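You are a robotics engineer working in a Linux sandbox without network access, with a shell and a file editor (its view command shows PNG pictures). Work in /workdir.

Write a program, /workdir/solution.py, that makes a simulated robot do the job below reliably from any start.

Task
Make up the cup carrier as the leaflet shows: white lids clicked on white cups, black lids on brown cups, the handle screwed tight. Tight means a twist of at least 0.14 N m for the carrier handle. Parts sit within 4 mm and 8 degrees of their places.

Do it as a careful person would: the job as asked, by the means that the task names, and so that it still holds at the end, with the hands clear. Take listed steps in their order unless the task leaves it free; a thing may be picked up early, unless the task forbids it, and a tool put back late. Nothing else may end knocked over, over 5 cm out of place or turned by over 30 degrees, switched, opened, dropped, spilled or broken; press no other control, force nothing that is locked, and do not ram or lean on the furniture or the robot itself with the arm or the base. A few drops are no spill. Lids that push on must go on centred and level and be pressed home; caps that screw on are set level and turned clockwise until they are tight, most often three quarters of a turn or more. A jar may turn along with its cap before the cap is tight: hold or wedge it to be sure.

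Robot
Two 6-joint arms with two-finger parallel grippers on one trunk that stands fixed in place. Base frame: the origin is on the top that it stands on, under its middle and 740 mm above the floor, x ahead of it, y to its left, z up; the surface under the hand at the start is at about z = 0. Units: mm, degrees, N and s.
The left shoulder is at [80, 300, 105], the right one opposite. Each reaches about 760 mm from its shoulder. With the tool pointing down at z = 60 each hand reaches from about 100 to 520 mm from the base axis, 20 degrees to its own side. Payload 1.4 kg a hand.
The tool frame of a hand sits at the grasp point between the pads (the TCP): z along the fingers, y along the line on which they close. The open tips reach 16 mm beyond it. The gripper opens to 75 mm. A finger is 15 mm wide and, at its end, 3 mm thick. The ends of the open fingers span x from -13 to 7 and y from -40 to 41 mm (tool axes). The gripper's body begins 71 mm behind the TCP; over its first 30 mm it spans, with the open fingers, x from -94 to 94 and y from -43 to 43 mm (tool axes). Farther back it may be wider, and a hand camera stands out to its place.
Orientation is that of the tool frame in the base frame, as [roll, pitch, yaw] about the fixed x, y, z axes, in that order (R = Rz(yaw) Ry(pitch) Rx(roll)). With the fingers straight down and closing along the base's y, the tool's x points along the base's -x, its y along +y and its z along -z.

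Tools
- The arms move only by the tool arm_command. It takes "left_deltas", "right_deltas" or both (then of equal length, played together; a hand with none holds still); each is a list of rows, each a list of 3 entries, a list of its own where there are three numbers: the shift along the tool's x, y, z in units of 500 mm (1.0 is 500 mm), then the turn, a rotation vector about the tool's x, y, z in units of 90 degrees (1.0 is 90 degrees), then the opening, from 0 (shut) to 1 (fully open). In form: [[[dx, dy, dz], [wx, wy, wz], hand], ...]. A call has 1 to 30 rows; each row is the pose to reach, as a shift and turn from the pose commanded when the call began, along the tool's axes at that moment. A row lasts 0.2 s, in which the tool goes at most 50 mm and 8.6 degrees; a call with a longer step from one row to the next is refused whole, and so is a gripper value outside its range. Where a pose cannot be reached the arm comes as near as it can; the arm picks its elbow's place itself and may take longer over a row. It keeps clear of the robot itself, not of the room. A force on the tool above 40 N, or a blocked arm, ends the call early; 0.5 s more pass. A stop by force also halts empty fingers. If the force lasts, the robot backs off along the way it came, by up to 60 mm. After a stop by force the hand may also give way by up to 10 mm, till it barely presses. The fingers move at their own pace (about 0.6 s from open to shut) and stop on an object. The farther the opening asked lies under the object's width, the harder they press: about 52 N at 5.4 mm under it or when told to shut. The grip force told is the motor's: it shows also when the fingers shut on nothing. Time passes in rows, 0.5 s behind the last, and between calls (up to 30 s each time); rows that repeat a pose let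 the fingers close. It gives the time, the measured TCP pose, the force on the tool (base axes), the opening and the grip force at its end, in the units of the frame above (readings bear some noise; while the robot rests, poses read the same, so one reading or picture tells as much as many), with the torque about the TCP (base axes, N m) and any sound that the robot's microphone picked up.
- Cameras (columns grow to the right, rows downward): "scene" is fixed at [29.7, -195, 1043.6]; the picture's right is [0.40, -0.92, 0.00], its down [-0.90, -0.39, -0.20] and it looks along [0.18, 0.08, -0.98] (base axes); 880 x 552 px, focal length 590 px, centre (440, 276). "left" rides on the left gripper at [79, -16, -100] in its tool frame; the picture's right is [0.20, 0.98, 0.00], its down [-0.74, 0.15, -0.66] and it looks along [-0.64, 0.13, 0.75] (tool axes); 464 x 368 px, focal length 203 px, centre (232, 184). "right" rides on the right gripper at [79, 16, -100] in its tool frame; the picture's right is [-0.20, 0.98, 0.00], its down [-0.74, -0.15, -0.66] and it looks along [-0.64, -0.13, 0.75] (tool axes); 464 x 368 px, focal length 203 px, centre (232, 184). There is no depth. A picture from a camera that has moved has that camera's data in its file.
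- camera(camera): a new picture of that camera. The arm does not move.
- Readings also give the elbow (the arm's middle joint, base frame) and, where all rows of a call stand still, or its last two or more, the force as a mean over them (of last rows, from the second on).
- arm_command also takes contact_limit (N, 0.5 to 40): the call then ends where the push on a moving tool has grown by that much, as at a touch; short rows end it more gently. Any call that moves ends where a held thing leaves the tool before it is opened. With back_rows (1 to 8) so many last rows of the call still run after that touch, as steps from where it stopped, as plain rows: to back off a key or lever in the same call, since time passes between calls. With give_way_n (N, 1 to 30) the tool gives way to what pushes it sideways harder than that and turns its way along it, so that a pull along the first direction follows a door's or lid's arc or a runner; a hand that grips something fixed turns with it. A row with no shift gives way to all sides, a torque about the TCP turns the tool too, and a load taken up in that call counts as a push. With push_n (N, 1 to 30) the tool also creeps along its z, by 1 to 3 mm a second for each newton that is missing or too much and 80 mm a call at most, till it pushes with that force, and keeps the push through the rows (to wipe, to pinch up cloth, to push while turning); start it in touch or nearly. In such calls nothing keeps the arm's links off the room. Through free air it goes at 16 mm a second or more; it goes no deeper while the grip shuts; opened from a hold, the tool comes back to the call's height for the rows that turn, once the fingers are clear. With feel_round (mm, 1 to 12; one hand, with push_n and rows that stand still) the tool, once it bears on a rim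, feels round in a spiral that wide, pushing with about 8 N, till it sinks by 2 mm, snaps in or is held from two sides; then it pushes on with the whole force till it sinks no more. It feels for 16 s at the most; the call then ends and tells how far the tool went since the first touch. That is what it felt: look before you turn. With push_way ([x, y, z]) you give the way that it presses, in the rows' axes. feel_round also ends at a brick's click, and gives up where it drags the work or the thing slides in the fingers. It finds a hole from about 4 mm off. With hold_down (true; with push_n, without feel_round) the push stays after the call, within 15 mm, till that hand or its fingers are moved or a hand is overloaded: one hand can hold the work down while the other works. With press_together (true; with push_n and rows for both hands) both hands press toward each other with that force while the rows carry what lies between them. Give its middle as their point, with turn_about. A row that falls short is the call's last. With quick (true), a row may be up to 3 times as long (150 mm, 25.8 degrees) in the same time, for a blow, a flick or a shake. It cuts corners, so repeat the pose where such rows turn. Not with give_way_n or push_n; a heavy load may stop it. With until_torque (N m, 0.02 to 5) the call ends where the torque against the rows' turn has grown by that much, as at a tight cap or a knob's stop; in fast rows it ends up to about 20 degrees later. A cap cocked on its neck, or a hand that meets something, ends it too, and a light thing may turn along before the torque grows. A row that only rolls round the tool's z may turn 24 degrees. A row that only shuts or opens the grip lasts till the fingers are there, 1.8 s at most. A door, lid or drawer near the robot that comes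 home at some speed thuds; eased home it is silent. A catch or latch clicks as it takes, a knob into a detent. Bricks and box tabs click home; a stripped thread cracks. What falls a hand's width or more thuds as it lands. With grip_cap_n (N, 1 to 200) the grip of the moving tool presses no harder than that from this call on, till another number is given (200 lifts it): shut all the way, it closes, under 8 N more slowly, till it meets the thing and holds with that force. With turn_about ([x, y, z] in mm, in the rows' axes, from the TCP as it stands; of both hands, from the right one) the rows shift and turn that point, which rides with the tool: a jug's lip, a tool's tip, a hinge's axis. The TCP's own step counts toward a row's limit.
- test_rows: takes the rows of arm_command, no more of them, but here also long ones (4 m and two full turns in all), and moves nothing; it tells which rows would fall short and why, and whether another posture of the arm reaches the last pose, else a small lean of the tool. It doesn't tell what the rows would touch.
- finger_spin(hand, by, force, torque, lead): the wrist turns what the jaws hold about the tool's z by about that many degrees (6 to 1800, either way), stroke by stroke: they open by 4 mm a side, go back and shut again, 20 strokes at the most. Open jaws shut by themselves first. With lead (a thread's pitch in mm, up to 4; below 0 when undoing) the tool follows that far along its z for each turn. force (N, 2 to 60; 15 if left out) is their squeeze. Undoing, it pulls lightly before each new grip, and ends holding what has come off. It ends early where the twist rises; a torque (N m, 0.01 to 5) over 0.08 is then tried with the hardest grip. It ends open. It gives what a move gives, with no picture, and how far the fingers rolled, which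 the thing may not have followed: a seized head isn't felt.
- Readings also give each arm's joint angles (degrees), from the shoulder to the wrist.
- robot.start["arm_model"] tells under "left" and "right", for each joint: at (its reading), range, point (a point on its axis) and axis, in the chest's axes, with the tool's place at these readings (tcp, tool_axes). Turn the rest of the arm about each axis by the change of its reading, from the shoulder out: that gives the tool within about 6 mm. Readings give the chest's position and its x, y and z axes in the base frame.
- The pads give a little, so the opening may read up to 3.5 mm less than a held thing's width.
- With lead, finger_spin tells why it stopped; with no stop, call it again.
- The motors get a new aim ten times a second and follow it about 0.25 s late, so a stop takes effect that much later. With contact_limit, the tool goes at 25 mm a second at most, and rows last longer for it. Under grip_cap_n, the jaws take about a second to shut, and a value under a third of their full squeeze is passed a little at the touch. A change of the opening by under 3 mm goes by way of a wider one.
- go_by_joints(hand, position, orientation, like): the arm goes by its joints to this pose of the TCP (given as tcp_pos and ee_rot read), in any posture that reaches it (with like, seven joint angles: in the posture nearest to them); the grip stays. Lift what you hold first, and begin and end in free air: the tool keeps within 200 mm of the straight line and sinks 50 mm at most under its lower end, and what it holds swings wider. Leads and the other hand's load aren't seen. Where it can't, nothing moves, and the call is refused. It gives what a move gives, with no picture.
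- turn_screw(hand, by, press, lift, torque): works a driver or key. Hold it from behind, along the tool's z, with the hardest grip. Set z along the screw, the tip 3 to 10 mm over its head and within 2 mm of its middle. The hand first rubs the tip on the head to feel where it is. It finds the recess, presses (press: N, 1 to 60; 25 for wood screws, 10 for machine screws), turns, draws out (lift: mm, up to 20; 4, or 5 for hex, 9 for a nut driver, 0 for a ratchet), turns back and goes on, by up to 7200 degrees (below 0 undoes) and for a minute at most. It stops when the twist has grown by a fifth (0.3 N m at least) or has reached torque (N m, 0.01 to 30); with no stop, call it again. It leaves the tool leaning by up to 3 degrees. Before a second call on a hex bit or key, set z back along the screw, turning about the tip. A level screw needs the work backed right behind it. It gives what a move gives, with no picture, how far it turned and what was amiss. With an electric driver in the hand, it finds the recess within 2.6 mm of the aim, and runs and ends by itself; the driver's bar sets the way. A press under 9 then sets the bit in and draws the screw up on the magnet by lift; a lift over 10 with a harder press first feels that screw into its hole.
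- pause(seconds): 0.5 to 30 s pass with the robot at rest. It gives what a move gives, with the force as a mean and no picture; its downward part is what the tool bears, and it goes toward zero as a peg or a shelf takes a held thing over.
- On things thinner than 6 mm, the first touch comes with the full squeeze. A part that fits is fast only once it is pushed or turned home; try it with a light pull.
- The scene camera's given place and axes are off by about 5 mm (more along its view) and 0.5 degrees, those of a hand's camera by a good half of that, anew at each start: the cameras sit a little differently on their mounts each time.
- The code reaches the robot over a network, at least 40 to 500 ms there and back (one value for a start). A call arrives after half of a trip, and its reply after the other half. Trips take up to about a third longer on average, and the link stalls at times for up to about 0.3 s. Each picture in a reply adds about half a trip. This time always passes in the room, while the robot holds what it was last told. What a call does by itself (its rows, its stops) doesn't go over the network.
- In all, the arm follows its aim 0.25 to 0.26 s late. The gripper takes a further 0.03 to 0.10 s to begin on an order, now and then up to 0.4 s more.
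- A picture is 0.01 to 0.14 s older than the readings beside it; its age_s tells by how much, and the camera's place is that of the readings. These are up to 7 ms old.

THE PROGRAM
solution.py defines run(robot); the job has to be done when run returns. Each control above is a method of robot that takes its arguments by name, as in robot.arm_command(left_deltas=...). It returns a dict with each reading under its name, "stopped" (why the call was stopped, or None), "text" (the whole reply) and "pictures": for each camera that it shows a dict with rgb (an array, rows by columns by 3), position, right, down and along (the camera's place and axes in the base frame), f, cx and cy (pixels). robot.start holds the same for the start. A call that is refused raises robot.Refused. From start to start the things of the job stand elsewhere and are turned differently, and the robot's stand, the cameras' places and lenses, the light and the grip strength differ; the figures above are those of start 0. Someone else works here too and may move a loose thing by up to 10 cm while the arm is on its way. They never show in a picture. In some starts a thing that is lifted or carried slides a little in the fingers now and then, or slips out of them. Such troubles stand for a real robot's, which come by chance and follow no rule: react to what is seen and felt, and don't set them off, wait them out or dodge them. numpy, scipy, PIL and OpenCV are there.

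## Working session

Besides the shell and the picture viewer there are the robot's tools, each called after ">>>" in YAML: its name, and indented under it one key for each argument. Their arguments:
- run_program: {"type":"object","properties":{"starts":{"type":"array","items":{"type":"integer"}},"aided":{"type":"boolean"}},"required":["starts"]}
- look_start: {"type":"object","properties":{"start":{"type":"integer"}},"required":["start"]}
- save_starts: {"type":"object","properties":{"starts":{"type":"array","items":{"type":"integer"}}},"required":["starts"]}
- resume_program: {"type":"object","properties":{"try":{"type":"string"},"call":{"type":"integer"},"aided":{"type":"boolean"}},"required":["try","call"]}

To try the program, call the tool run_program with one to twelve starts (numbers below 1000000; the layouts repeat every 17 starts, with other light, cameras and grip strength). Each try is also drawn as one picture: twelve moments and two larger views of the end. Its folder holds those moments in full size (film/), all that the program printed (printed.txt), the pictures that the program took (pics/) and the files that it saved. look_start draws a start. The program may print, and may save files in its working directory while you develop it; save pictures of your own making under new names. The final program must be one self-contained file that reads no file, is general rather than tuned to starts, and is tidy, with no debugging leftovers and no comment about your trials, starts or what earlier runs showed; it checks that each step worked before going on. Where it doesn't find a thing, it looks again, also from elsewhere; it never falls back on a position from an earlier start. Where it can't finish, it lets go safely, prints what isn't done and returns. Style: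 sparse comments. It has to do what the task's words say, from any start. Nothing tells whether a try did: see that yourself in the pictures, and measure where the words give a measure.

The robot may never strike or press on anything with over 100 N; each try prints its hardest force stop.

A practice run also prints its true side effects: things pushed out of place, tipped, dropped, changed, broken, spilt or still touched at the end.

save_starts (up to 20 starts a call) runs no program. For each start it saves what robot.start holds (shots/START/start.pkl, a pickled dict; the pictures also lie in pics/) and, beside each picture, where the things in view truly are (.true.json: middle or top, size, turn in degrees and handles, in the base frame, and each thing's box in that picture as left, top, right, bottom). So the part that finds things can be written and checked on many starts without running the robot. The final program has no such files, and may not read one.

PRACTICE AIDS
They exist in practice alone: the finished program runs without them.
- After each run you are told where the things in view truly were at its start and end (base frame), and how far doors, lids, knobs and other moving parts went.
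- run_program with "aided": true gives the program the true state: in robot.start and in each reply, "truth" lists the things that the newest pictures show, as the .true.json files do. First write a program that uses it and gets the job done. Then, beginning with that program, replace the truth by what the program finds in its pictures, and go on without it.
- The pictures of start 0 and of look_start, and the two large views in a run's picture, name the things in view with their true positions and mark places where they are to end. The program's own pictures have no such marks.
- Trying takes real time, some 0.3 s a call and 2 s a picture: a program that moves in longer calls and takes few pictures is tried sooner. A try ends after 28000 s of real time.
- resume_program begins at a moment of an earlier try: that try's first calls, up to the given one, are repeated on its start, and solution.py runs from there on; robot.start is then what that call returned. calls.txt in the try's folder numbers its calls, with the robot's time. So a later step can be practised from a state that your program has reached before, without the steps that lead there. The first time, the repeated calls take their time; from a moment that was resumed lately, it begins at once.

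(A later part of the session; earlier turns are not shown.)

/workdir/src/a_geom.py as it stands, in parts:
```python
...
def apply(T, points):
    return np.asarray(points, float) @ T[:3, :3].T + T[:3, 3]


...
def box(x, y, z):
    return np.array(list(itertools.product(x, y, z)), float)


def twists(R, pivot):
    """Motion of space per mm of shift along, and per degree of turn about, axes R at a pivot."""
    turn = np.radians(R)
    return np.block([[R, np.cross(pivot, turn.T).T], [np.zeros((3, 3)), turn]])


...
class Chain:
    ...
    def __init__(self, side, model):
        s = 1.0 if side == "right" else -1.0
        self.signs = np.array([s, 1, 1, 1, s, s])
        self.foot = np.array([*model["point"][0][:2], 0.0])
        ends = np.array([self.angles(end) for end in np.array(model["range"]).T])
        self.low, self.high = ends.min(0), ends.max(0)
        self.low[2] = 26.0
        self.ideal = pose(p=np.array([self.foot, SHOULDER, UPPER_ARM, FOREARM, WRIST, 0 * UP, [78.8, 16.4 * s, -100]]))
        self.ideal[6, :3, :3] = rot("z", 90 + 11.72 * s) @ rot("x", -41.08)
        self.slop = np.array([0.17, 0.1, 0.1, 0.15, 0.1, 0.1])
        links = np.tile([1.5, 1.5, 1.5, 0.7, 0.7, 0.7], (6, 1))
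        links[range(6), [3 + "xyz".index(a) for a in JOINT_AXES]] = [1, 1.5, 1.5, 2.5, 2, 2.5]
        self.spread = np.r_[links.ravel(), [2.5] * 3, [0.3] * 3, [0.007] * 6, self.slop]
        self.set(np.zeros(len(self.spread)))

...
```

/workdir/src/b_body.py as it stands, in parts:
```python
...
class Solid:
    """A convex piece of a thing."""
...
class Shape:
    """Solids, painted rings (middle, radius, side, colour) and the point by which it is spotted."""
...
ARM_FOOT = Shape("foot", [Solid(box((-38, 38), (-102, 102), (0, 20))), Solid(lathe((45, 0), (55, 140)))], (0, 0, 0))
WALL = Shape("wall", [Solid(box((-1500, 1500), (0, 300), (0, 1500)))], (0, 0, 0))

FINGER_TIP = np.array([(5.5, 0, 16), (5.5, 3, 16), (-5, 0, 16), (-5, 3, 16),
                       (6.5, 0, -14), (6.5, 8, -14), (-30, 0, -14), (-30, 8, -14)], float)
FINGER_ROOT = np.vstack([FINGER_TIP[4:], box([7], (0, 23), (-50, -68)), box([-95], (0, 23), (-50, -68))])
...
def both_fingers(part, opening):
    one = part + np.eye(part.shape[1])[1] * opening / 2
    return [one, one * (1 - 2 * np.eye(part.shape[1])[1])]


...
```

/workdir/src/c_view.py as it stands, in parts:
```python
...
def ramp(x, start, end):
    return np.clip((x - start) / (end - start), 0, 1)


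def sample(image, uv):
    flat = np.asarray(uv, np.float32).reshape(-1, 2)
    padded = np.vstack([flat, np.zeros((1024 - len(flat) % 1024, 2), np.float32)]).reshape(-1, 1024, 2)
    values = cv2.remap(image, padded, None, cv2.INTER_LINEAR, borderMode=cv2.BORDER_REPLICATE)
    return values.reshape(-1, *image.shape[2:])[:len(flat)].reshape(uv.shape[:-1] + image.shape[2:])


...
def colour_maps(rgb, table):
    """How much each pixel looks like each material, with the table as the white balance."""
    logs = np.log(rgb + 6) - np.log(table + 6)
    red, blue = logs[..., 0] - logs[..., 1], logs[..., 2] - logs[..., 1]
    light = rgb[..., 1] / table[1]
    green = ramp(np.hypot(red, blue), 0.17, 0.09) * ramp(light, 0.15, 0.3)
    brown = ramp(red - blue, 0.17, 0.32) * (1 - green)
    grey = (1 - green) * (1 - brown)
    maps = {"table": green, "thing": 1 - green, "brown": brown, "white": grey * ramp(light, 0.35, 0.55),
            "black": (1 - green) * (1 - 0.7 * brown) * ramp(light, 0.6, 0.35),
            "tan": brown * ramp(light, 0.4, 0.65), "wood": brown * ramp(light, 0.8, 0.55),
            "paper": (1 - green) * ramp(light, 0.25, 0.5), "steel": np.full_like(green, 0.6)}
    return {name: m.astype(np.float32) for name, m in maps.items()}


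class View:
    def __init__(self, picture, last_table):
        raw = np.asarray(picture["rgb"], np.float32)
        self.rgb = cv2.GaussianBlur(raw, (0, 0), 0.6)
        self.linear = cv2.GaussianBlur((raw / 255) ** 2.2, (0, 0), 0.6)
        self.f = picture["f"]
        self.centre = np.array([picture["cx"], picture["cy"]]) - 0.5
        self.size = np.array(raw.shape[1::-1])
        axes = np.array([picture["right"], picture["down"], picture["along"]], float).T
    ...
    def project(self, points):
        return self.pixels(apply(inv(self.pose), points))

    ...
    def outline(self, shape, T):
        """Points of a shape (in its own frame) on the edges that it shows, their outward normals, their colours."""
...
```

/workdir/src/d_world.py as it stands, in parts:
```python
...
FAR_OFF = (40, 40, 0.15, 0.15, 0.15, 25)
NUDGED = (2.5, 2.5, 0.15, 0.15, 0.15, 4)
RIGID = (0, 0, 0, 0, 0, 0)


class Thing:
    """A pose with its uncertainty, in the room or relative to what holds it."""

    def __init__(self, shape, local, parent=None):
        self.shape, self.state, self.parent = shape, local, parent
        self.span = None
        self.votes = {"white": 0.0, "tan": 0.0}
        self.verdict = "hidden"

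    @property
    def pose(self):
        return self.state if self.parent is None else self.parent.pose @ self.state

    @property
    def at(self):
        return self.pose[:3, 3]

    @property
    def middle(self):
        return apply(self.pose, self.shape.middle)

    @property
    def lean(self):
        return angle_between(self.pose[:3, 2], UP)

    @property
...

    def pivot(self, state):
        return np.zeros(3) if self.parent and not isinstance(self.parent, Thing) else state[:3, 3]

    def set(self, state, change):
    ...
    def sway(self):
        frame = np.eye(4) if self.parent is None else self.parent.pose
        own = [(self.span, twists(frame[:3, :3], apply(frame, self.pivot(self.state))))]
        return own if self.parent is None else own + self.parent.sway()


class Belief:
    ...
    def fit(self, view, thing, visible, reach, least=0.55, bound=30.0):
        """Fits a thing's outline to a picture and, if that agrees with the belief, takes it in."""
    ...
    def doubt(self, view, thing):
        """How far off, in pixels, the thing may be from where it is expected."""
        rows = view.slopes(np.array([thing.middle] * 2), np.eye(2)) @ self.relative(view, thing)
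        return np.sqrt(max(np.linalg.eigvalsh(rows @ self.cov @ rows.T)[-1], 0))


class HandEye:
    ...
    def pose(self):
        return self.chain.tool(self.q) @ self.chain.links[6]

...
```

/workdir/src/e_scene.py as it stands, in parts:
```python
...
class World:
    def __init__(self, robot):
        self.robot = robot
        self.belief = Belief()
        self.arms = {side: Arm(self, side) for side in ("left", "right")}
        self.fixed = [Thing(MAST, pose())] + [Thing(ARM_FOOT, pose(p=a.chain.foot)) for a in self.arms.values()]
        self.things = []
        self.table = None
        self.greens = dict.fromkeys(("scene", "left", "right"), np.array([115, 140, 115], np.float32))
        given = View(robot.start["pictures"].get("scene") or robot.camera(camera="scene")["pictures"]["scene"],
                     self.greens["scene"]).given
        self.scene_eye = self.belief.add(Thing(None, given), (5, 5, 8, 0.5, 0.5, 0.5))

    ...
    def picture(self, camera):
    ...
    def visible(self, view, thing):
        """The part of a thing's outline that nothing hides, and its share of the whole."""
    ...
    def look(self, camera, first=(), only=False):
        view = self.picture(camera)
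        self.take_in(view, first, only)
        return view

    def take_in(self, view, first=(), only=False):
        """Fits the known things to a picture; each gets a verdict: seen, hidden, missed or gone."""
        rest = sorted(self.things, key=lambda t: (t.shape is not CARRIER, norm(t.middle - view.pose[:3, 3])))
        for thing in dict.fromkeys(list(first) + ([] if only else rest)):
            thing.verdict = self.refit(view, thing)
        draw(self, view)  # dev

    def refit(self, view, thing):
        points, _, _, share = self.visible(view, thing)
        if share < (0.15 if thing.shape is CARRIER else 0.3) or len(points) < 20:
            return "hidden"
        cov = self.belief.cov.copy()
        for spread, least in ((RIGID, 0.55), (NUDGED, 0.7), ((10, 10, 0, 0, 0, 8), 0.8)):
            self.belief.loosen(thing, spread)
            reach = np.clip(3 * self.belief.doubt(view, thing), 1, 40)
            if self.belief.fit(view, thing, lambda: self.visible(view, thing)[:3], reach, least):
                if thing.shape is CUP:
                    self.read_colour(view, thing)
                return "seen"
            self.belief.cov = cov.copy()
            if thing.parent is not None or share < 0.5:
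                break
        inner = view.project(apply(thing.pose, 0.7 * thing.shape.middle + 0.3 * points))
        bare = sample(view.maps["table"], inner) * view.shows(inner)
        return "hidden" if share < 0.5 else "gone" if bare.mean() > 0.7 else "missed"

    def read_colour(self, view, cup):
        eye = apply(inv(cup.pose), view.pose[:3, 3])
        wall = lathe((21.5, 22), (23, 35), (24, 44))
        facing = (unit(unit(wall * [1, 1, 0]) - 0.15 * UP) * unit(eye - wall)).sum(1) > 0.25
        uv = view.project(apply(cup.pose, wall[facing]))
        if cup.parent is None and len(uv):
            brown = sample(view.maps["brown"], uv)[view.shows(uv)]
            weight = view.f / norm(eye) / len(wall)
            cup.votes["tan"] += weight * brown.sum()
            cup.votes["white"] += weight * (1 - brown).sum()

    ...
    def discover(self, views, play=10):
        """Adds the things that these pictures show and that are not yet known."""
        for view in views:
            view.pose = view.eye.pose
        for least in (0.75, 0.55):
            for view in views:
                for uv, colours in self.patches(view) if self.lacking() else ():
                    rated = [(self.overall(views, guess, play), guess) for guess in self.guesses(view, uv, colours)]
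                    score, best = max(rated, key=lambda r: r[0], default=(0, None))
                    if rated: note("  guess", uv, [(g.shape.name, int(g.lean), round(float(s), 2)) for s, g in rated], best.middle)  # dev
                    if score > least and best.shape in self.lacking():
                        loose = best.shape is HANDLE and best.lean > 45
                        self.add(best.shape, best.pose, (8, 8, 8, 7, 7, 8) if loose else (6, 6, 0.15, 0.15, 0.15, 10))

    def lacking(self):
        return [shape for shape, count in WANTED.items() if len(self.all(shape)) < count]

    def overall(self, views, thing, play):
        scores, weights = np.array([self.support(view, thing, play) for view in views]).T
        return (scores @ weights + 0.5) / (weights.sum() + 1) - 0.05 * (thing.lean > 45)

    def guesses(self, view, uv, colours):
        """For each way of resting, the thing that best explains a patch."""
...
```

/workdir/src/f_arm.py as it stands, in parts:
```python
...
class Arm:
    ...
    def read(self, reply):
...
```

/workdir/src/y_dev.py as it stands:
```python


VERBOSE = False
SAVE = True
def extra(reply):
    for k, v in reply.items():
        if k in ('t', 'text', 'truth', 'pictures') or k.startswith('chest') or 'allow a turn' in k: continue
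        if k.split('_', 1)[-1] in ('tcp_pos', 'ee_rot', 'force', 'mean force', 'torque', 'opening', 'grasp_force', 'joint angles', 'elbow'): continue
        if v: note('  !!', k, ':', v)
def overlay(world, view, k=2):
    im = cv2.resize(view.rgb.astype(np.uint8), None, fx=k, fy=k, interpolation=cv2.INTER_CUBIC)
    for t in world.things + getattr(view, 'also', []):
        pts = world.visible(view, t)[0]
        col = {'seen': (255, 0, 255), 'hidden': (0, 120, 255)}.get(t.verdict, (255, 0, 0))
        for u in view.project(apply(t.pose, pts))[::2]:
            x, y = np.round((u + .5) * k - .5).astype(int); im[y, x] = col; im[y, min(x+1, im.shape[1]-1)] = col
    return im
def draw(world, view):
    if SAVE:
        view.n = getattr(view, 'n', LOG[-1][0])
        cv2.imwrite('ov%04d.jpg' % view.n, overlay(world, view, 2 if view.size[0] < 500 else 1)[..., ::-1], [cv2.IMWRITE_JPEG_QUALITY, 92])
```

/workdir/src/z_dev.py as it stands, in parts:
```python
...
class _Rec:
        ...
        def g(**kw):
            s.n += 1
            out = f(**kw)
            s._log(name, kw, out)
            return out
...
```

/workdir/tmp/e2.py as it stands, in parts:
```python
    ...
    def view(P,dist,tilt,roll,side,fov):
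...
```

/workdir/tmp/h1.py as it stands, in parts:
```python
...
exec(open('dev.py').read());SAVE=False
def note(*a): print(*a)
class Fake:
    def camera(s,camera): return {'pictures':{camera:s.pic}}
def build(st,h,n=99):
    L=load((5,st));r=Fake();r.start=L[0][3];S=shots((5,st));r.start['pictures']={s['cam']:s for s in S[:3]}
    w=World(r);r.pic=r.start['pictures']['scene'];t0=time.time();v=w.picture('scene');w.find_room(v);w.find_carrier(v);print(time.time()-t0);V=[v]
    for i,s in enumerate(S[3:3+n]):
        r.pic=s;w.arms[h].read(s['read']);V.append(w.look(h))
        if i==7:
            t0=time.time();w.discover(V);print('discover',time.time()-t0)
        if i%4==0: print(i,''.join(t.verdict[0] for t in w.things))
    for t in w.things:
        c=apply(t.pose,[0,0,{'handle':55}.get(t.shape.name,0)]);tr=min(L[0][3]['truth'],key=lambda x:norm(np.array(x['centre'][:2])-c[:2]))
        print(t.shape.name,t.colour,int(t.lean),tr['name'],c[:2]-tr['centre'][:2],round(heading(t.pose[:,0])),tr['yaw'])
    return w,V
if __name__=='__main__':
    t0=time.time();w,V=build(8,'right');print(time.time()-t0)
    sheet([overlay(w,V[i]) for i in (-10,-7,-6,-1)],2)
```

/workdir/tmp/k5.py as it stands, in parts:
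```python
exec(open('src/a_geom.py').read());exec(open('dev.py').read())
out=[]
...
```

View /workdir/tmp/a.png

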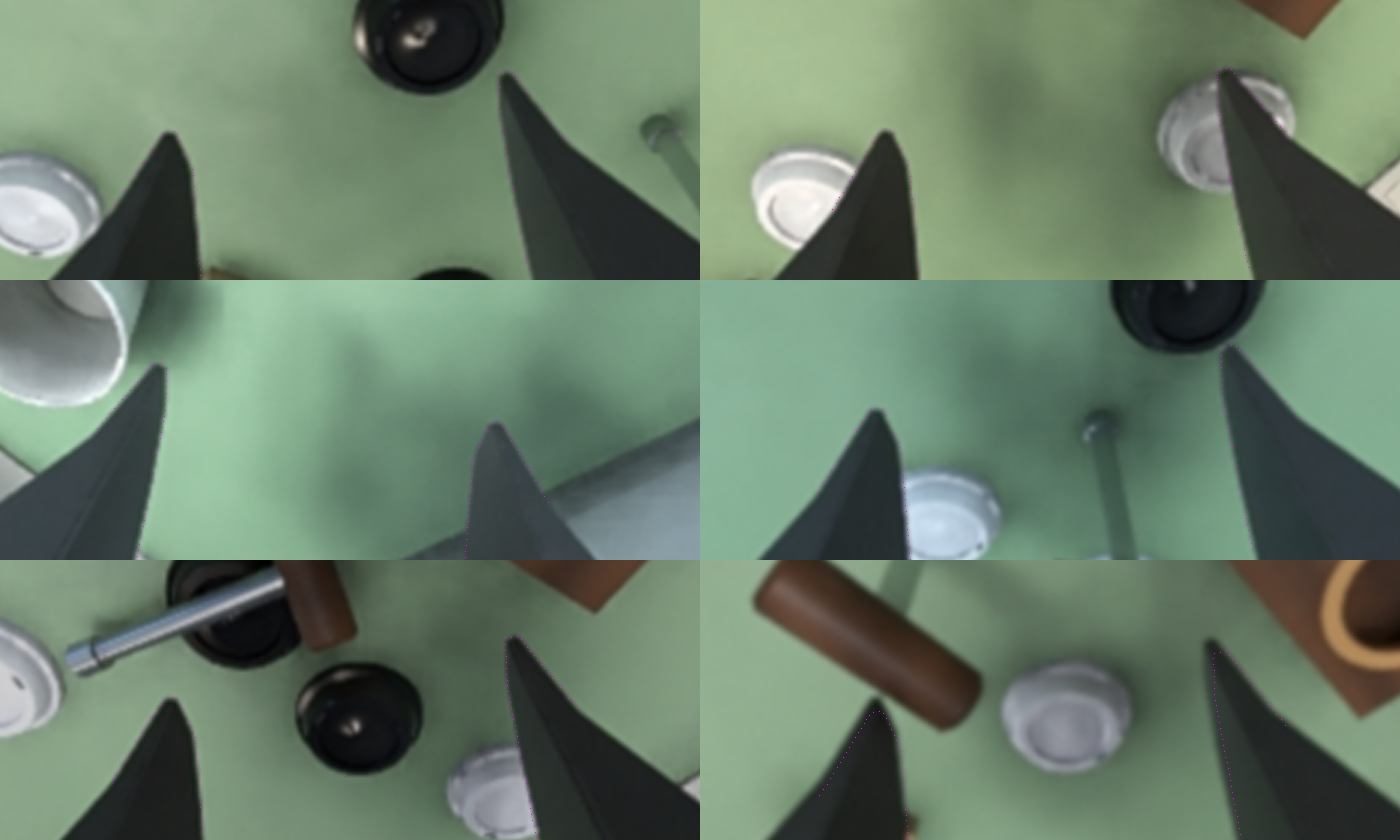

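```bash
cd /workdir && python3 - <<'E'
s=open('src/b_body.py').read()
s=s.replace('''FINGER_TIP = np.array([(5.5, 0, 16), (5.5, 3, 16), (-5, 0, 16), (-5, 3, 16),
                       (6.5, 0, -14), (6.5, 8, -14), (-30, 0, -14), (-30, 8, -14)], float)''','''FINGER_TIP = np.vstack([box((-5.7, 6.2), (0, 2.7), [15.6]), box((-29.2, 6.9), (0, 7.5), [-14.4])])''')
open('src/b_body.py','w').write(s)
s=open('src/a_geom.py').read()
s=s.replace("[2.5] * 3, [0.3] * 3","[2, 2, 4], [0.3] * 3")
open('src/a_geom.py','w').write(s)

s=open('src/d_world.py').read()
s=s.replace('''NUDGED = (2.5, 2.5, 0.15, 0.15, 0.15, 4)
RIGID = (0, 0, 0, 0, 0, 0)
''','''RIGID = (0, 0, 0, 0, 0, 0)
# How far a thing may have got since it was last seen, from the likeliest to the least likely.
STANDING = [RIGID, (2.5, 2.5, 0, 0, 0, 4), (10, 10, 0, 0, 0, 8)]
LYING = [RIGID, (3, 3, 1, 3, 3, 4), (10, 10, 3, 5, 5, 8)]
FITTED = [(0.05, 0.05, 0, 0, 0, 0), (1.5, 1.5, 1.5, 3, 3, 3)]
HELD = [(0.2, 0.1, 0.2, 0.2, 0.5, 0.2), (2.5, 0.5, 2.5, 3, 6, 3), (6, 0.5, 6, 8, 15, 6)]
''')
s=s.replace('''    def pivot(self, state):
        return np.zeros(3) if self.parent and not isinstance(self.parent, Thing) else state[:3, 3]
''','''    @property
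    def freedom(self):
        if self.parent is None:
            return LYING if 3 < self.lean < 177 else STANDING
        return FITTED if isinstance(self.parent, Thing) else HELD

    def pivot(self, state):
        return np.zeros(3) if self.freedom is HELD else apply(state, self.shape.middle * (self.freedom is LYING))
''')
s=s.replace('''        own = [(self.span, twists(frame[:3, :3], apply(frame, self.pivot(self.state))))]
''','''        own = [(self.span, twists(frame[:3, :3], apply(frame, self.pivot(self.state))))] if self.span else []
''')
open('src/d_world.py','w').write(s)

s=open('src/b_body.py').read()
s=s.replace('''WALL = Shape''','''EYE = Shape("camera", [Solid(box((-20, 20), (-20, 20), (-20, 20)))], (0, 0, 0))
WALL = Shape''')
open('src/b_body.py','w').write(s)

s=open('src/e_scene.py').read()
s=s.replace("Thing(None, given)","Thing(EYE, given)")
s=s.replace('''for spread, least in ((RIGID, 0.55), (NUDGED, 0.7), ((10, 10, 0, 0, 0, 8), 0.8)):''','''for spread, least in zip(thing.freedom, (0.55, 0.65, 0.75)):''')
s=s.replace('''            if thing.parent is not None or share < 0.5:
                break''','''            if share < 0.4:
                break''')
s=s.replace('''    def read_colour(self, view, cup):''','''    def see_fingers(self, view, arm):
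        """Finds from the open fingertips how the camera sits on the hand."""
        for points in both_fingers(FINGER_TIP, OPEN):
            finger = Thing(Shape("finger", [Solid(points, "black")], (0, 0, 0)), pose(), arm)

            def tip():
                parts = view.outline(finger.shape, finger.pose)
                return [part[parts[0][:, 2] > -12] for part in parts]

            self.belief.fit(view, finger, tip, np.clip(4 * self.belief.doubt(view, finger), 1, 16), 0.7)

    def read_colour(self, view, cup):''')
s=s.replace('''                    rated = [(self.overall(views, guess, play), guess) for guess in self.guesses(view, uv, colours)]
''','''                    rated = [(self.overall(views, guess, play) - 0.1 * (guess.shape not in self.lacking()), guess)
                             for guess in self.guesses(view, uv, colours)]
''')
open('src/e_scene.py','w').write(s)
s=open('tmp/h1.py').read()
s=s.replace("V.append(w.look(h))","v=w.picture(h);(w.see_fingers(v,w.arms[h]),print(w.arms[h].chain.state[36:42])) if i<3 else 0;w.take_in(v);V.append(v)")
s=s[:s.index("if __name__")]+'''if __name__=='__main__':
    for st,h in ((8,'right'),(14,'right'),(7,'left')):
        t0=time.time();w,V=build(st,h,14);print(time.time()-t0)
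'''
s=s.replace("def note(*a): print(*a)","def note(*a): print(*a)\n")
open('tmp/h1.py','w').write(s)
E
python3 tmp/h1.py 2>&1 | cut -c1-200
```

```text
leaflet [542.88   4.96   0.  ] -39.5 0.9581763734300122
carrier [ 363.5 -175.5    0. ] 165.5 0.9526832393148322
1.6080574989318848
[ 2.16 -0.23  6.55  0.03  0.18  0.03]
0 s
[ 2.12 -0.09  6.51  0.07  0.2   0.03]
[ 2.27 -0.07  6.57  0.1   0.13 -0.01]
4 s
  guess [490. 470.] [('lid', 0, 0.84), ('lid', 180, 0.77), ('cup', 0, 0.52), ('cup', 180, 0.41), ('cup', 82, 0.31)] [ 443.96 -601.92    7.  ]
  guess [581. 408.] [('cup', 0, 0.32), ('cup', 180, 0.43), ('cup', 82, 0.36), ('block', 0, 0.92), ('handle', 0, 0.51), ('handle', 88, 0.47)] [ 574.61 -463.11   10.  ]
  guess [399. 290.] [('lid', 0, 0.47), ('lid', 180, 0.51), ('cup', 0, 0.86), ('cup', 180, 0.61), ('cup', 82, 0.3)] [ 214.81 -344.84   32.  ]
  guess [569. 290.] [('lid', 0, 0.94), ('lid', 180, 0.69), ('cup', 0, 0.18), ('cup', 180, 0.39), ('cup', 82, 0.3)] [ 516.8  -250.12    7.  ]
  guess [445. 385.] [('lid', 0, 0.52), ('lid', 180, 0.41), ('cup', 180, 0.24), ('cup', 82, 0.3)] [ 335.23 -479.58    7.  ]
  guess [393. 143.] [('lid', 0, 0.73), ('lid', 180, 0.75), ('cup', 0, 0.86), ('cup', 180, 0.5), ('cup', 82, 0.61)] [124.22 -54.46  32.  ]
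  guess [445. 123.] [('lid', 0, 0.13), ('lid', 180, 0.13), ('cup', 0, 0.94), ('cup', 180, 0.48), ('cup', 82, 0.54)] [210.62  15.96  32.  ]
  guess [378. 208.] [('lid', 0, 0.2), ('lid', 180, 0.15), ('cup', 0, 0.76), ('cup', 180, 0.36), ('cup', 82, 0.38)] [ 132.82 -201.01   32.  ]
  guess [543. 347.] [('lid', 0, 0.53), ('lid', 180, 0.36)] [ 493.28 -371.42    7.  ]
  guess [498. 395.] [('handle', 0, 0.65), ('handle', 88, 0.31)] [ 428.77 -486.91  100.  ]
  guess [510. 386.] [('handle', 0, 0.65), ('handle', 88, 0.31)] [ 428.77 -486.91  100.  ]
  guess [ 75. 114.] [('lid', 0, 0.55), ('lid', 180, 0.46)] [ 495.02 -370.17    7.  ]
  guess [  9. 157.] [('lid', 0, 0.52)] [ 330.48 -477.47    7.  ]
  guess [144. 169.] [('lid', 0, 0.65), ('lid', 180, 0.44)] [ 500.72 -367.68    7.  ]
  guess [32. 39.] [('lid', 0, 0.55), ('lid', 180, 0.45)] [ 493.13 -368.76    7.  ]
  guess [445. 385.] [('lid', 0, 0.52), ('lid', 180, 0.41), ('cup', 180, 0.14), ('cup', 82, 0.2)] [ 335.23 -479.58    7.  ]
  guess [543. 347.] [('lid', 0, 0.53), ('lid', 180, 0.36)] [ 493.28 -371.42    7.  ]
  guess [498. 395.] [('handle', 0, 0.65), ('handle', 88, 0.31)] [ 428.77 -486.91  100.  ]
  guess [510. 386.] [('handle', 88, -0.09)] [ 435.08 -470.81   10.39]
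  guess [ 75. 114.] [('lid', 0, 0.55), ('lid', 180, 0.46)] [ 495.02 -370.17    7.  ]
  guess [  9. 157.] [('lid', 0, 0.52)] [ 330.48 -477.47    7.  ]
  guess [144. 169.] [('lid', 0, 0.65), ('lid', 180, 0.44)] [ 500.72 -367.68    7.  ]
discover 6.806568145751953
8 shhshhhhhs
12 shhhshshhh
carrier thing 0 cup carrier [-8.91  1.55] 166 166.0
lid white 0 sip lid [-9.04 -0.92] 0 -43.0
block brown 0 peg block [-8.39 -0.11] 45 -45.0
cup white 0 tasting cup [-8.95  1.53] 0 160.0
lid white 0 sip lid [-9.4   1.53] -1 -30.0
cup tan 0 tasting cup [-8.94  0.54] -1 47.0
cup white 0 tasting cup [-9.28 -0.19] -1 -176.0
cup tan 0 tasting cup [-8.22  0.47] 1 -63.0
handle brown 0 carrier handle [-8.23  1.09] 48 50.0
lid black 0 sip lid [-8.53  1.24] 0 -70.0
10.849328756332397
leaflet [553.84  69.12   0.  ] -44.25 0.9424601926904488
carrier [ 345.5 -184.     0. ] 134.25 0.9269432951967613
1.97438645362854
[ 0.08 -0.65 -0.61  0.02  0.03  0.04]
0 s
[-0.   -0.7  -0.32  0.01  0.03  0.02]
[ 0.54 -0.4  -0.38  0.18 -0.18 -0.15]
4 s
  guess [526. 462.] [('lid', 0, 0.92), ('lid', 180, 0.8), ('cup', 0, 0.53), ('cup', 180, 0.43), ('cup', 82, 0.32)] [ 574.38 -532.78    7.  ]
  guess [567. 407.] [('cup', 0, 0.25), ('cup', 180, 0.29), ('cup', 82, 0.27), ('block', 0, 0.83), ('handle', 0, 0.44), ('handle', 88, 0.41)] [ 618.9  -427.87   10.  ]
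  guess [616. 377.] [('lid', 0, 0.52), ('lid', 180, 0.39)] [ 687.89 -345.44    7.  ]
  guess [443. 406.] [('lid', 0, 0.54), ('lid', 180, 0.45)] [ 425.25 -481.52    7.  ]
  guess [551. 307.] [('lid', 0, 0.92), ('lid', 180, 0.58), ('cup', 0, 0.12), ('cup', 180, 0.41), ('cup', 82, 0.3)] [ 556.5  -236.79    7.  ]
  guess [354. 249.] [('lid', 0, 0.11), ('lid', 180, 0.06), ('cup', 0, 0.89), ('cup', 180, 0.31), ('cup', 82, 0.27)] [ 180.46 -249.05   32.  ]
  guess [529. 224.] [('lid', 0, -0.01), ('lid', 180, -0.06), ('cup', 0, 0.64), ('cup', 180, 0.22), ('cup', 82, 0.26)] [477.75 -87.87  32.  ]
  guess [428. 187.] [('lid', 0, 0.32), ('lid', 180, 0.28), ('cup', 0, 0.76), ('cup', 180, 0.35), ('cup', 82, 0.49)] [264.18 -51.17  32.  ]
  guess [367. 162.] [('lid', 0, 0.6), ('lid', 180, 0.35), ('cup', 0, 0.87), ('cup', 180, 0.45), ('cup', 82, 0.58)] [113.53 -18.93  32.  ]
  guess [516. 303.] [('handle', 0, 0.73), ('handle', 88, 0.08)] [ 515.89 -317.05  100.  ]
  guess [528. 308.] [('block', 0, -0.04), ('handle', 0, 0.74), ('handle', 88, 0.09)] [ 515.29 -317.9   100.  ]
  guess [429. 206.] [('handle', 0, 0.15)] [ 299.31 -129.54  100.  ]
  guess [368. 181.] [('handle', 0, 0.23)] [ 166.93 -113.16  100.  ]
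  guess [ 77. 172.] [('cup', 0, 0.65), ('cup', 82, 0.33)] [476.09 -90.19  32.  ]
  guess [366. 111.] [('cup', 0, 0.64), ('cup', 82, 0.29)] [479.35 -89.21  32.  ]
  guess [283. 197.] [('lid', 0, 0.52), ('lid', 180, 0.24)] [ 693.15 -342.61    7.  ]
  guess [323. 128.] [('cup', 0, 0.63), ('cup', 82, 0.33)] [483.89 -87.93  32.  ]
  guess [273. 247.] [('lid', 0, 0.51), ('lid', 180, 0.29)] [ 691.85 -354.46    7.  ]
  guess [260. 249.] [('handle', 0, 0.18), ('handle', 88, 0.06)] [ 494.32 -331.3   100.  ]
  guess [ 98. 221.] [('lid', 0, 0.51), ('lid', 180, 0.4)] [ 692.9  -350.59    7.  ]
  guess [378.  24.] [('lid', 180, -0.03), ('cup', 0, 0.63), ('cup', 180, 0.29), ('cup', 82, 0.3)] [478.72 -89.99  32.  ]
  guess [411. 190.] [('lid', 0, 0.52)] [ 694.14 -343.73    7.  ]
  guess [261. 238.] [('lid', 0, 0.52)] [ 431.04 -484.33    7.  ]
  guess [230. 225.] [('cup', 0, 0.63), ('cup', 82, 0.33)] [479.63 -88.05  32.  ]
  guess [ 71. 143.] [('handle', 0, 0.71), ('handle', 88, 0.05)] [ 513.94 -317.4   100.  ]
  guess [ 87. 152.] [('lid', 0, 0.49), ('lid', 180, 0.4)] [ 690.16 -350.06    7.  ]
  guess [ 57. 153.] [('handle', 0, 0.74), ('handle', 88, 0.04)] [ 516.88 -318.97  100.  ]
  guess [234. 217.] [('lid', 180, 0.42)] [ 689.03 -346.7     9.8 ]
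  guess [616. 377.] [('lid', 0, 0.52), ('lid', 180, 0.39)] [ 687.89 -345.44    7.  ]
  guess [443. 406.] [('lid', 0, 0.54), ('lid', 180, 0.45)] [ 425.25 -481.52    7.  ]
  guess [529. 224.] [('lid', 0, -0.01), ('lid', 180, -0.06), ('cup', 0, 0.64), ('cup', 180, 0.22), ('cup', 82, 0.26)] [477.75 -87.87  32.  ]
  guess [516. 303.] [('handle', 0, 0.73), ('handle', 88, 0.08)] [ 515.89 -317.05  100.  ]
  guess [527. 308.] [('block', 0, -0.08), ('handle', 88, -0.14)] [ 508.36 -273.12   10.  ]
  guess [283. 197.] [('lid', 0, 0.54), ('lid', 180, 0.24)] [ 693.15 -342.61    7.  ]
  guess [275. 245.] [('lid', 0, 0.51), ('lid', 180, 0.41)] [ 680.95 -350.63    7.  ]
  guess [ 98. 221.] [('lid', 0, 0.54), ('lid', 180, 0.43)] [ 692.9  -350.59    7.  ]
  guess [411. 190.] [('lid', 0, 0.54)] [ 694.14 -343.73    7.  ]
  guess [261. 238.] [('lid', 0, 0.52)] [ 431.04 -484.33    7.  ]
  guess [ 91. 155.] [('lid', 0, 0.53), ('lid', 180, 0.39)] [ 686.99 -348.43    7.  ]
  guess [234. 217.] [('lid', 180, 0.44)] [ 689.03 -346.7     9.8 ]
discover 12.087161540985107
8 shhshssms
12 shhhshhsh
carrier thing 0 cup carrier [0.34 1.93] 135 -45.0
lid white 0 sip lid [-1.62  0.22] 0 155.0
block brown 0 sip lid [-70.52 -80.61] 45 177.0
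lid white 0 sip lid [-0.1   1.63] 0 2.0
cup white 0 tasting cup [-0.41  1.74] 3 9.0
cup tan 0 tasting cup [0.13 0.47] 2 -127.0
cup tan 0 tasting cup [0.53 1.08] -1 11.0
cup white 0 tasting cup [-0.04  1.06] 0 82.0
handle brown 0 carrier handle [-0.28  1.67] 172 -8.0
18.685826539993286
leaflet [538.21 -61.07   0.  ] -132.0 0.9537078741702576
carrier [386.  156.5   0. ] 84.5 0.8106884686631901
1.6975836753845215
[ 0.08  0.31  2.64  0.02 -0.05 -0.17]
0 s
[-0.03  0.41  2.63  0.05 -0.01 -0.21]
[-0.02  0.54  2.61  0.1  -0.02 -0.21]
4 s
  guess [525. 373.] [('lid', 0, 0.87), ('lid', 180, 0.71), ('cup', 0, 0.52), ('cup', 180, 0.53), ('cup', 82, 0.35)] [ 42.25 137.07   7.  ]
  guess [469. 330.] [('lid', 0, 0.54), ('lid', 180, 0.52), ('cup', 0, 0.94), ('cup', 180, 0.51), ('cup', 82, 0.42)] [162.94 167.77  32.  ]
  guess [564. 278.] [('cup', 0, 0.38), ('cup', 180, 0.42), ('cup', 82, 0.48), ('block', 0, 0.77), ('handle', 0, 0.19), ('handle', 88, 0.4)] [126.65 -50.33  10.  ]
  guess [295. 325.] [('lid', 0, 0.19), ('lid', 180, 0.14), ('cup', 0, 0.7), ('cup', 180, 0.3), ('cup', 82, 0.17)] [383.73 399.67  32.  ]
  guess [615. 276.] [('lid', 0, 0.94), ('lid', 180, 0.82), ('cup', 0, 0.51), ('cup', 180, 0.43), ('cup', 82, 0.4)] [  66.13 -130.68    7.  ]
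  guess [486. 262.] [('lid', 0, 0.6), ('lid', 180, 0.52)] [252.85  38.2    7.  ]
  guess [541. 222.] [('lid', 0, 0.67), ('lid', 180, 0.54)] [ 242.82 -103.32    7.  ]
  guess [541. 256.] [('handle', 0, 0.65), ('handle', 88, 0.47)] [151.84 -19.88 100.  ]
  guess [214. 202.] [('lid', 0, 0.7), ('lid', 180, 0.52)] [255.35  33.53   7.  ]
  guess [228. 240.] [('lid', 0, 0.67), ('lid', 180, 0.54)] [ 245.88 -100.9     7.  ]
  guess [398.   8.] [('handle', 88, 0.21)] [547.23 235.46  10.39]
  guess [378.   5.] [('handle', 88, 0.27)] [535.18 241.32  10.39]
  guess [389. 229.] [('cup', 0, 0.7), ('cup', 82, 0.33), ('block', 0, 0.15), ('handle', 88, 0.2)] [384.97 398.01  32.  ]
  guess [236. 217.] [('lid', 180, 0.04), ('cup', 0, 0.63), ('cup', 82, 0.14), ('block', 0, 0.2), ('handle', 0, 0.09), ('handle', 88, 0.19)] [549.2  250.55  32.  ]
  guess [231. 244.] [('lid', 180, -0.02), ('cup', 0, 0.56), ('cup', 180, 0.38), ('cup', 82, 0.23)] [706.43 266.03  32.  ]
  guess [401.   5.] [('handle', 0, 0.02), ('handle', 88, 0.19)] [563.33 236.75  10.39]
  guess [372. 223.] [('cup', 0, 0.7), ('cup', 180, 0.32), ('cup', 82, 0.32), ('block', 0, 0.17), ('handle', 0, 0.13), ('handle', 88, 0.13)] [383.33 394.62  32.  ]
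  guess [250. 182.] [('lid', 0, 0.17), ('lid', 180, 0.1), ('cup', 0, 0.65), ('cup', 180, 0.35), ('cup', 82, 0.21), ('block', 0, 0.25), ('handle', 0, 0.08), ('handle', 88, 0.23)] [543.86 251.14  32.  ]
  guess [207. 194.] [('lid', 0, 0.05), ('lid', 180, 0.06), ('cup', 0, 0.57), ('cup', 180, 0.36), ('cup', 82, 0.33)] [710.27 264.38  32.  ]
  guess [213. 183.] [('cup', 0, 0.55), ('cup', 180, 0.35), ('cup', 82, 0.32)] [707.95 262.49  32.  ]
  guess [186. 213.] [('cup', 0, 0.69), ('cup', 82, 0.26), ('block', 0, 0.33), ('handle', 0, 0.11), ('handle', 88, 0.31)] [537.21 248.54  32.  ]
  guess [351. 215.] [('handle', 0, 0.11), ('handle', 88, 0.21)] [376.44 406.95  10.39]
  guess [174. 234.] [('lid', 0, 0.16), ('lid', 180, 0.1), ('cup', 82, 0.26)] [580.68 257.09  24.43]
  guess [187. 237.] [('lid', 0, 0.16), ('lid', 180, 0.15)] [629.71 282.19   7.  ]
  guess [362. 230.] [('handle', 88, 0.17)] [380.23 404.45  10.39]
  guess [376. 204.] [('cup', 0, 0.7), ('cup', 180, 0.33), ('cup', 82, 0.18), ('block', 0, 0.09), ('handle', 0, 0.07), ('handle', 88, 0.11)] [383.88 399.43  32.  ]
  guess [249. 200.] [('lid', 0, 0.09), ('lid', 180, 0.11), ('cup', 0, 0.66), ('cup', 180, 0.36), ('cup', 82, 0.27), ('block', 0, 0.28), ('handle', 0, 0.27), ('handle', 88, 0.21)] [542.63 251.9   32.  
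  guess [228. 213.] [('cup', 0, 0.55), ('cup', 180, 0.34), ('cup', 82, 0.37)] [706.34 264.11  32.  ]
  guess [430. 137.] [('cup', 0, 0.7), ('cup', 180, 0.32), ('cup', 82, 0.14), ('block', 0, 0.05), ('handle', 88, 0.08)] [381.83 393.33  32.  ]
  guess [262. 178.] [('cup', 0, 0.69), ('cup', 180, 0.37), ('cup', 82, 0.26), ('block', 0, 0.1), ('handle', 0, 0.19), ('handle', 88, 0.11)] [538.52 248.8   32.  ]
  guess [247. 192.] [('lid', 0, 0.18), ('lid', 180, 0.15)] [721.61 280.9    7.  ]
  guess [295. 325.] [('lid', 0, 0.09), ('lid', 180, 0.04), ('cup', 0, 0.7), ('cup', 180, 0.3), ('cup', 82, 0.17)] [383.73 399.67  32.  ]
  guess [486. 262.] [('lid', 0, 0.6), ('lid', 180, 0.52)] [252.85  38.2    7.  ]
  guess [541. 222.] [('lid', 0, 0.67), ('lid', 180, 0.54)] [ 242.82 -103.32    7.  ]
  guess [541. 256.] [('handle', 0, 0.65), ('handle', 88, 0.47)] [151.84 -19.88 100.  ]
  guess [552. 259.] [('handle', 88, -0.06)] [175.   -56.12  10.39]
  guess [398.   8.] [('handle', 88, 0.11)] [547.23 235.46  10.39]
  guess [378.   5.] [('handle', 88, 0.17)] [535.18 241.32  10.39]
  guess [236. 217.] [('lid', 180, 0.04), ('cup', 0, 0.63), ('cup', 82, 0.14), ('block', 0, 0.2), ('handle', 0, -0.01), ('handle', 88, 0.09)] [549.2  250.55  32.  ]
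  guess [231. 244.] [('lid', 180, -0.02), ('cup', 0, 0.61), ('cup', 180, 0.42), ('cup', 82, 0.24)] [706.43 266.03  32.  ]
discover 10.198206424713135
8 shhhhhhhhss
12 shhshhsshsh
carrier thing 0 cup carrier [12.22  0.43] 86 86.0
lid white 0 sip lid [12.22 -0.06] -1 133.0
cup white 0 tasting cup [11.21 -0.38] -1 31.0
block brown 0 peg block [12.21 -0.16] 62 -119.0
lid white 0 sip lid [13.13 -0.68] 0 -177.0
cup tan 0 tasting cup [11.3   0.01] 1 163.0
lid black 0 sip lid [12.45  0.59] -2 -170.0
lid black 0 sip lid [12.29  0.77] 0 -54.0
handle brown 0 carrier handle [9.84 0.12] 24 24.0
cup tan 0 tasting cup [11.62  0.24] 0 -40.0
cup white 0 tasting cup [12.58  1.83] -1 -98.0
15.0801420211792
```

```bash
cd /workdir && cat > tmp/prof.py <<'E'
src=open('tmp/ba2.py').read();exec(src[:src.index('def mk')])
Ws=[build(8,'right'),build(14,'right'),build(7,'left')]
acc={}
ds=np.arange(-4,4.1,1)
for w,V in Ws:
    for v in V:
        v.pose=v.P
        for t in w.things:
            pts,nr,col,share=w.visible(v,t)
            if share<.5: continue
            uv=v.project(apply(t.pose,pts))
            for c in set(col):
                k=col==c;acc.setdefault((t.shape.name,t.colour,str(c)),[]).append([sample(v.maps[c],uv[k]+d*nr[k]).mean() for d in ds])
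for k,a in acc.items(): print(k,len(a),np.mean(a,0))
E
python3 tmp/prof.py | tail -12
```

```text
[('carrier', 'thing'), ('cup', 'white'), ('cup', 'tan'), ('cup', 'white'), ('cup', 'tan'), ('lid', 'white'), ('lid', 'black'), ('lid', 'white'), ('lid', 'black'), ('handle', 'brown')]
[('carrier', 'thing'), ('cup', 'white'), ('cup', 'tan'), ('cup', 'white'), ('cup', 'tan'), ('lid', 'white'), ('lid', 'black'), ('lid', 'white'), ('lid', 'black'), ('handle', 'brown'), ('block', 'brown')]
('carrier', 'thing', 'thing') 86 [1.   0.99 0.98 0.92 0.51 0.09 0.03 0.03 0.04]
('carrier', 'thing', 'tan') 86 [0.82 0.93 0.96 0.94 0.75 0.29 0.09 0.08 0.08]
('carrier', 'thing', 'white') 86 [0.92 0.99 1.   1.   0.98 0.58 0.08 0.02 0.02]
('cup', 'white', 'paper') 66 [0.94 0.94 0.91 0.78 0.46 0.18 0.14 0.14 0.14]
('lid', 'white', 'white') 53 [1.   1.   1.   0.97 0.71 0.2  0.02 0.02 0.02]
('cup', 'tan', 'paper') 43 [0.75 0.73 0.73 0.77 0.52 0.08 0.03 0.04 0.04]
('lid', 'black', 'black') 60 [0.88 0.84 0.66 0.25 0.02 0.   0.   0.   0.  ]
('handle', 'brown', 'steel') 24 [0.6 0.6 0.6 0.6 0.6 0.6 0.6 0.6 0.6]
('handle', 'brown', 'brown') 24 [0.95 0.93 0.76 0.29 0.07 0.04 0.04 0.03 0.03]
('block', 'brown', 'brown') 13 [0.98 0.97 0.95 0.74 0.28 0.05 0.01 0.   0.  ]
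```

```bash
cd /workdir && python3 - <<'E'
s=open('src/c_view.py').read()
a=s.index('    maps = {"table"');b=s.index('class View')
s=s[:a]+'''    maps = {"table": green, "thing": 1 - green, "brown": brown, "white": grey * ramp(light, 0.35, 0.55),
            "black": (1 - 0.7 * brown) * np.maximum((1 - green) * ramp(light, 0.6, 0.35), ramp(light, 0.42, 0.28)),
            "tan": brown * ramp(light, 0.4, 0.65), "paper": (1 - green) * ramp(light + 0.08 * brown, 0.25, 0.5),
            "steel": np.full_like(green, 0.6)}
    # Dark things look thinner than they are.
    return {name: cv2.dilate(m.astype(np.float32), None, iterations=int(name in ("black", "brown")))
            for name, m in maps.items()}


'''+s[b:]
open('src/c_view.py','w').write(s)
s=open('src/e_scene.py').read()
s=s.replace('''                    if rated: note("  guess", uv, [(g.shape.name, int(g.lean), round(float(s), 2)) for s, g in rated], best.middle)  # dev
                    if score > least and best.shape in self.lacking():
''','''                    if score > least and best.shape in self.lacking():
                        note("  found", [(g.shape.name, int(g.lean), round(float(s), 2)) for s, g in sorted(rated, key=lambda r: -r[0])[:2]], best.middle)  # dev
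''')
open('src/e_scene.py','w').write(s)
s=open('tmp/h1.py').read()
s=s.replace("(w.see_fingers(v,w.arms[h]),print(w.arms[h].chain.state[36:42]))","w.see_fingers(v,w.arms[h])").replace("if i%4==0: print","if 0: print").replace("        print(t.shape.name,t.colour","        if 0: print(t.shape.name,t.colour")
open('tmp/h1.py','w').write(s)
E
python3 tmp/h1.py 2>&1 | cut -c1-200 | grep -v "^leaf\|^carr"
```

```text
1.3482091426849365
  found [('lid', 0, 0.84), ('lid', 180, 0.77)] [ 444.1  -601.99    7.  ]
  found [('cup', 0, 0.86), ('cup', 180, 0.61)] [ 214.94 -344.93   32.  ]
  found [('lid', 0, 0.94), ('lid', 180, 0.69)] [ 516.92 -250.18    7.  ]
  found [('lid', 0, 0.86), ('lid', 180, 0.75)] [ 335.36 -479.66    7.  ]
  found [('cup', 0, 0.88), ('lid', 180, 0.75)] [124.33 -54.58  32.  ]
  found [('cup', 0, 0.95), ('cup', 82, 0.54)] [210.73  15.85  32.  ]
  found [('cup', 0, 0.85), ('cup', 180, 0.41)] [ 132.94 -201.11   32.  ]
  found [('lid', 0, 0.93), ('lid', 180, 0.66)] [ 495.   -365.36    7.  ]
  found [('handle', 0, 0.85), ('handle', 88, 0.24)] [ 428.89 -486.97  100.  ]
  found [('block', 0, 0.69), ('cup', 180, 0.33)] [ 577.78 -465.12   10.  ]
discover 2.5578255653381348
5.759772062301636
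1.0875415802001953
  found [('lid', 0, 0.92), ('lid', 180, 0.8)] [ 574.47 -532.77    7.  ]
  found [('block', 0, 0.81), ('handle', 0, 0.53)] [ 619.   -427.86   10.  ]
  found [('lid', 0, 0.88), ('lid', 180, 0.64)] [ 688.   -345.44    7.  ]
  found [('lid', 0, 0.86), ('lid', 180, 0.7)] [ 425.34 -481.5     7.  ]
  found [('lid', 0, 0.92), ('lid', 180, 0.58)] [ 556.62 -236.77    7.  ]
  found [('cup', 0, 0.89), ('cup', 180, 0.31)] [ 180.58 -249.01   32.  ]
  found [('cup', 0, 0.85), ('cup', 82, 0.52)] [264.32 -51.13  32.  ]
  found [('cup', 0, 0.92), ('cup', 82, 0.64)] [113.67 -18.87  32.  ]
  found [('handle', 0, 0.92), ('handle', 88, 0.07)] [ 516.   -317.03  100.  ]
  found [('cup', 0, 0.63), ('cup', 82, 0.26)] [477.88 -87.83  32.  ]
discover 3.4590868949890137
6.418236255645752
0.9572269916534424
  found [('lid', 0, 0.87), ('lid', 180, 0.71)] [ 42.17 137.08   7.  ]
  found [('cup', 0, 0.94), ('lid', 0, 0.53)] [162.86 167.79  32.  ]
  found [('cup', 0, 0.82), ('cup', 180, 0.38)] [383.64 399.7   32.  ]
  found [('lid', 0, 0.94), ('lid', 180, 0.82)] [  66.06 -130.67    7.  ]
  found [('lid', 0, 0.85), ('lid', 180, 0.75)] [257.43  33.85   7.  ]
  found [('lid', 0, 0.89), ('lid', 180, 0.77)] [ 242.74 -103.3     7.  ]
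  found [('cup', 0, 0.79), ('cup', 180, 0.43)] [543.71 249.42  32.  ]
  found [('block', 0, 0.72), ('cup', 82, 0.5)] [122.44 -50.25  10.  ]
  found [('handle', 0, 0.65), ('handle', 88, 0.38)] [155.71 -19.93 100.  ]
  found [('cup', 0, 0.61), ('cup', 180, 0.41)] [705.99 266.06  32.  ]
discover 3.0834758281707764
5.679201364517212
```

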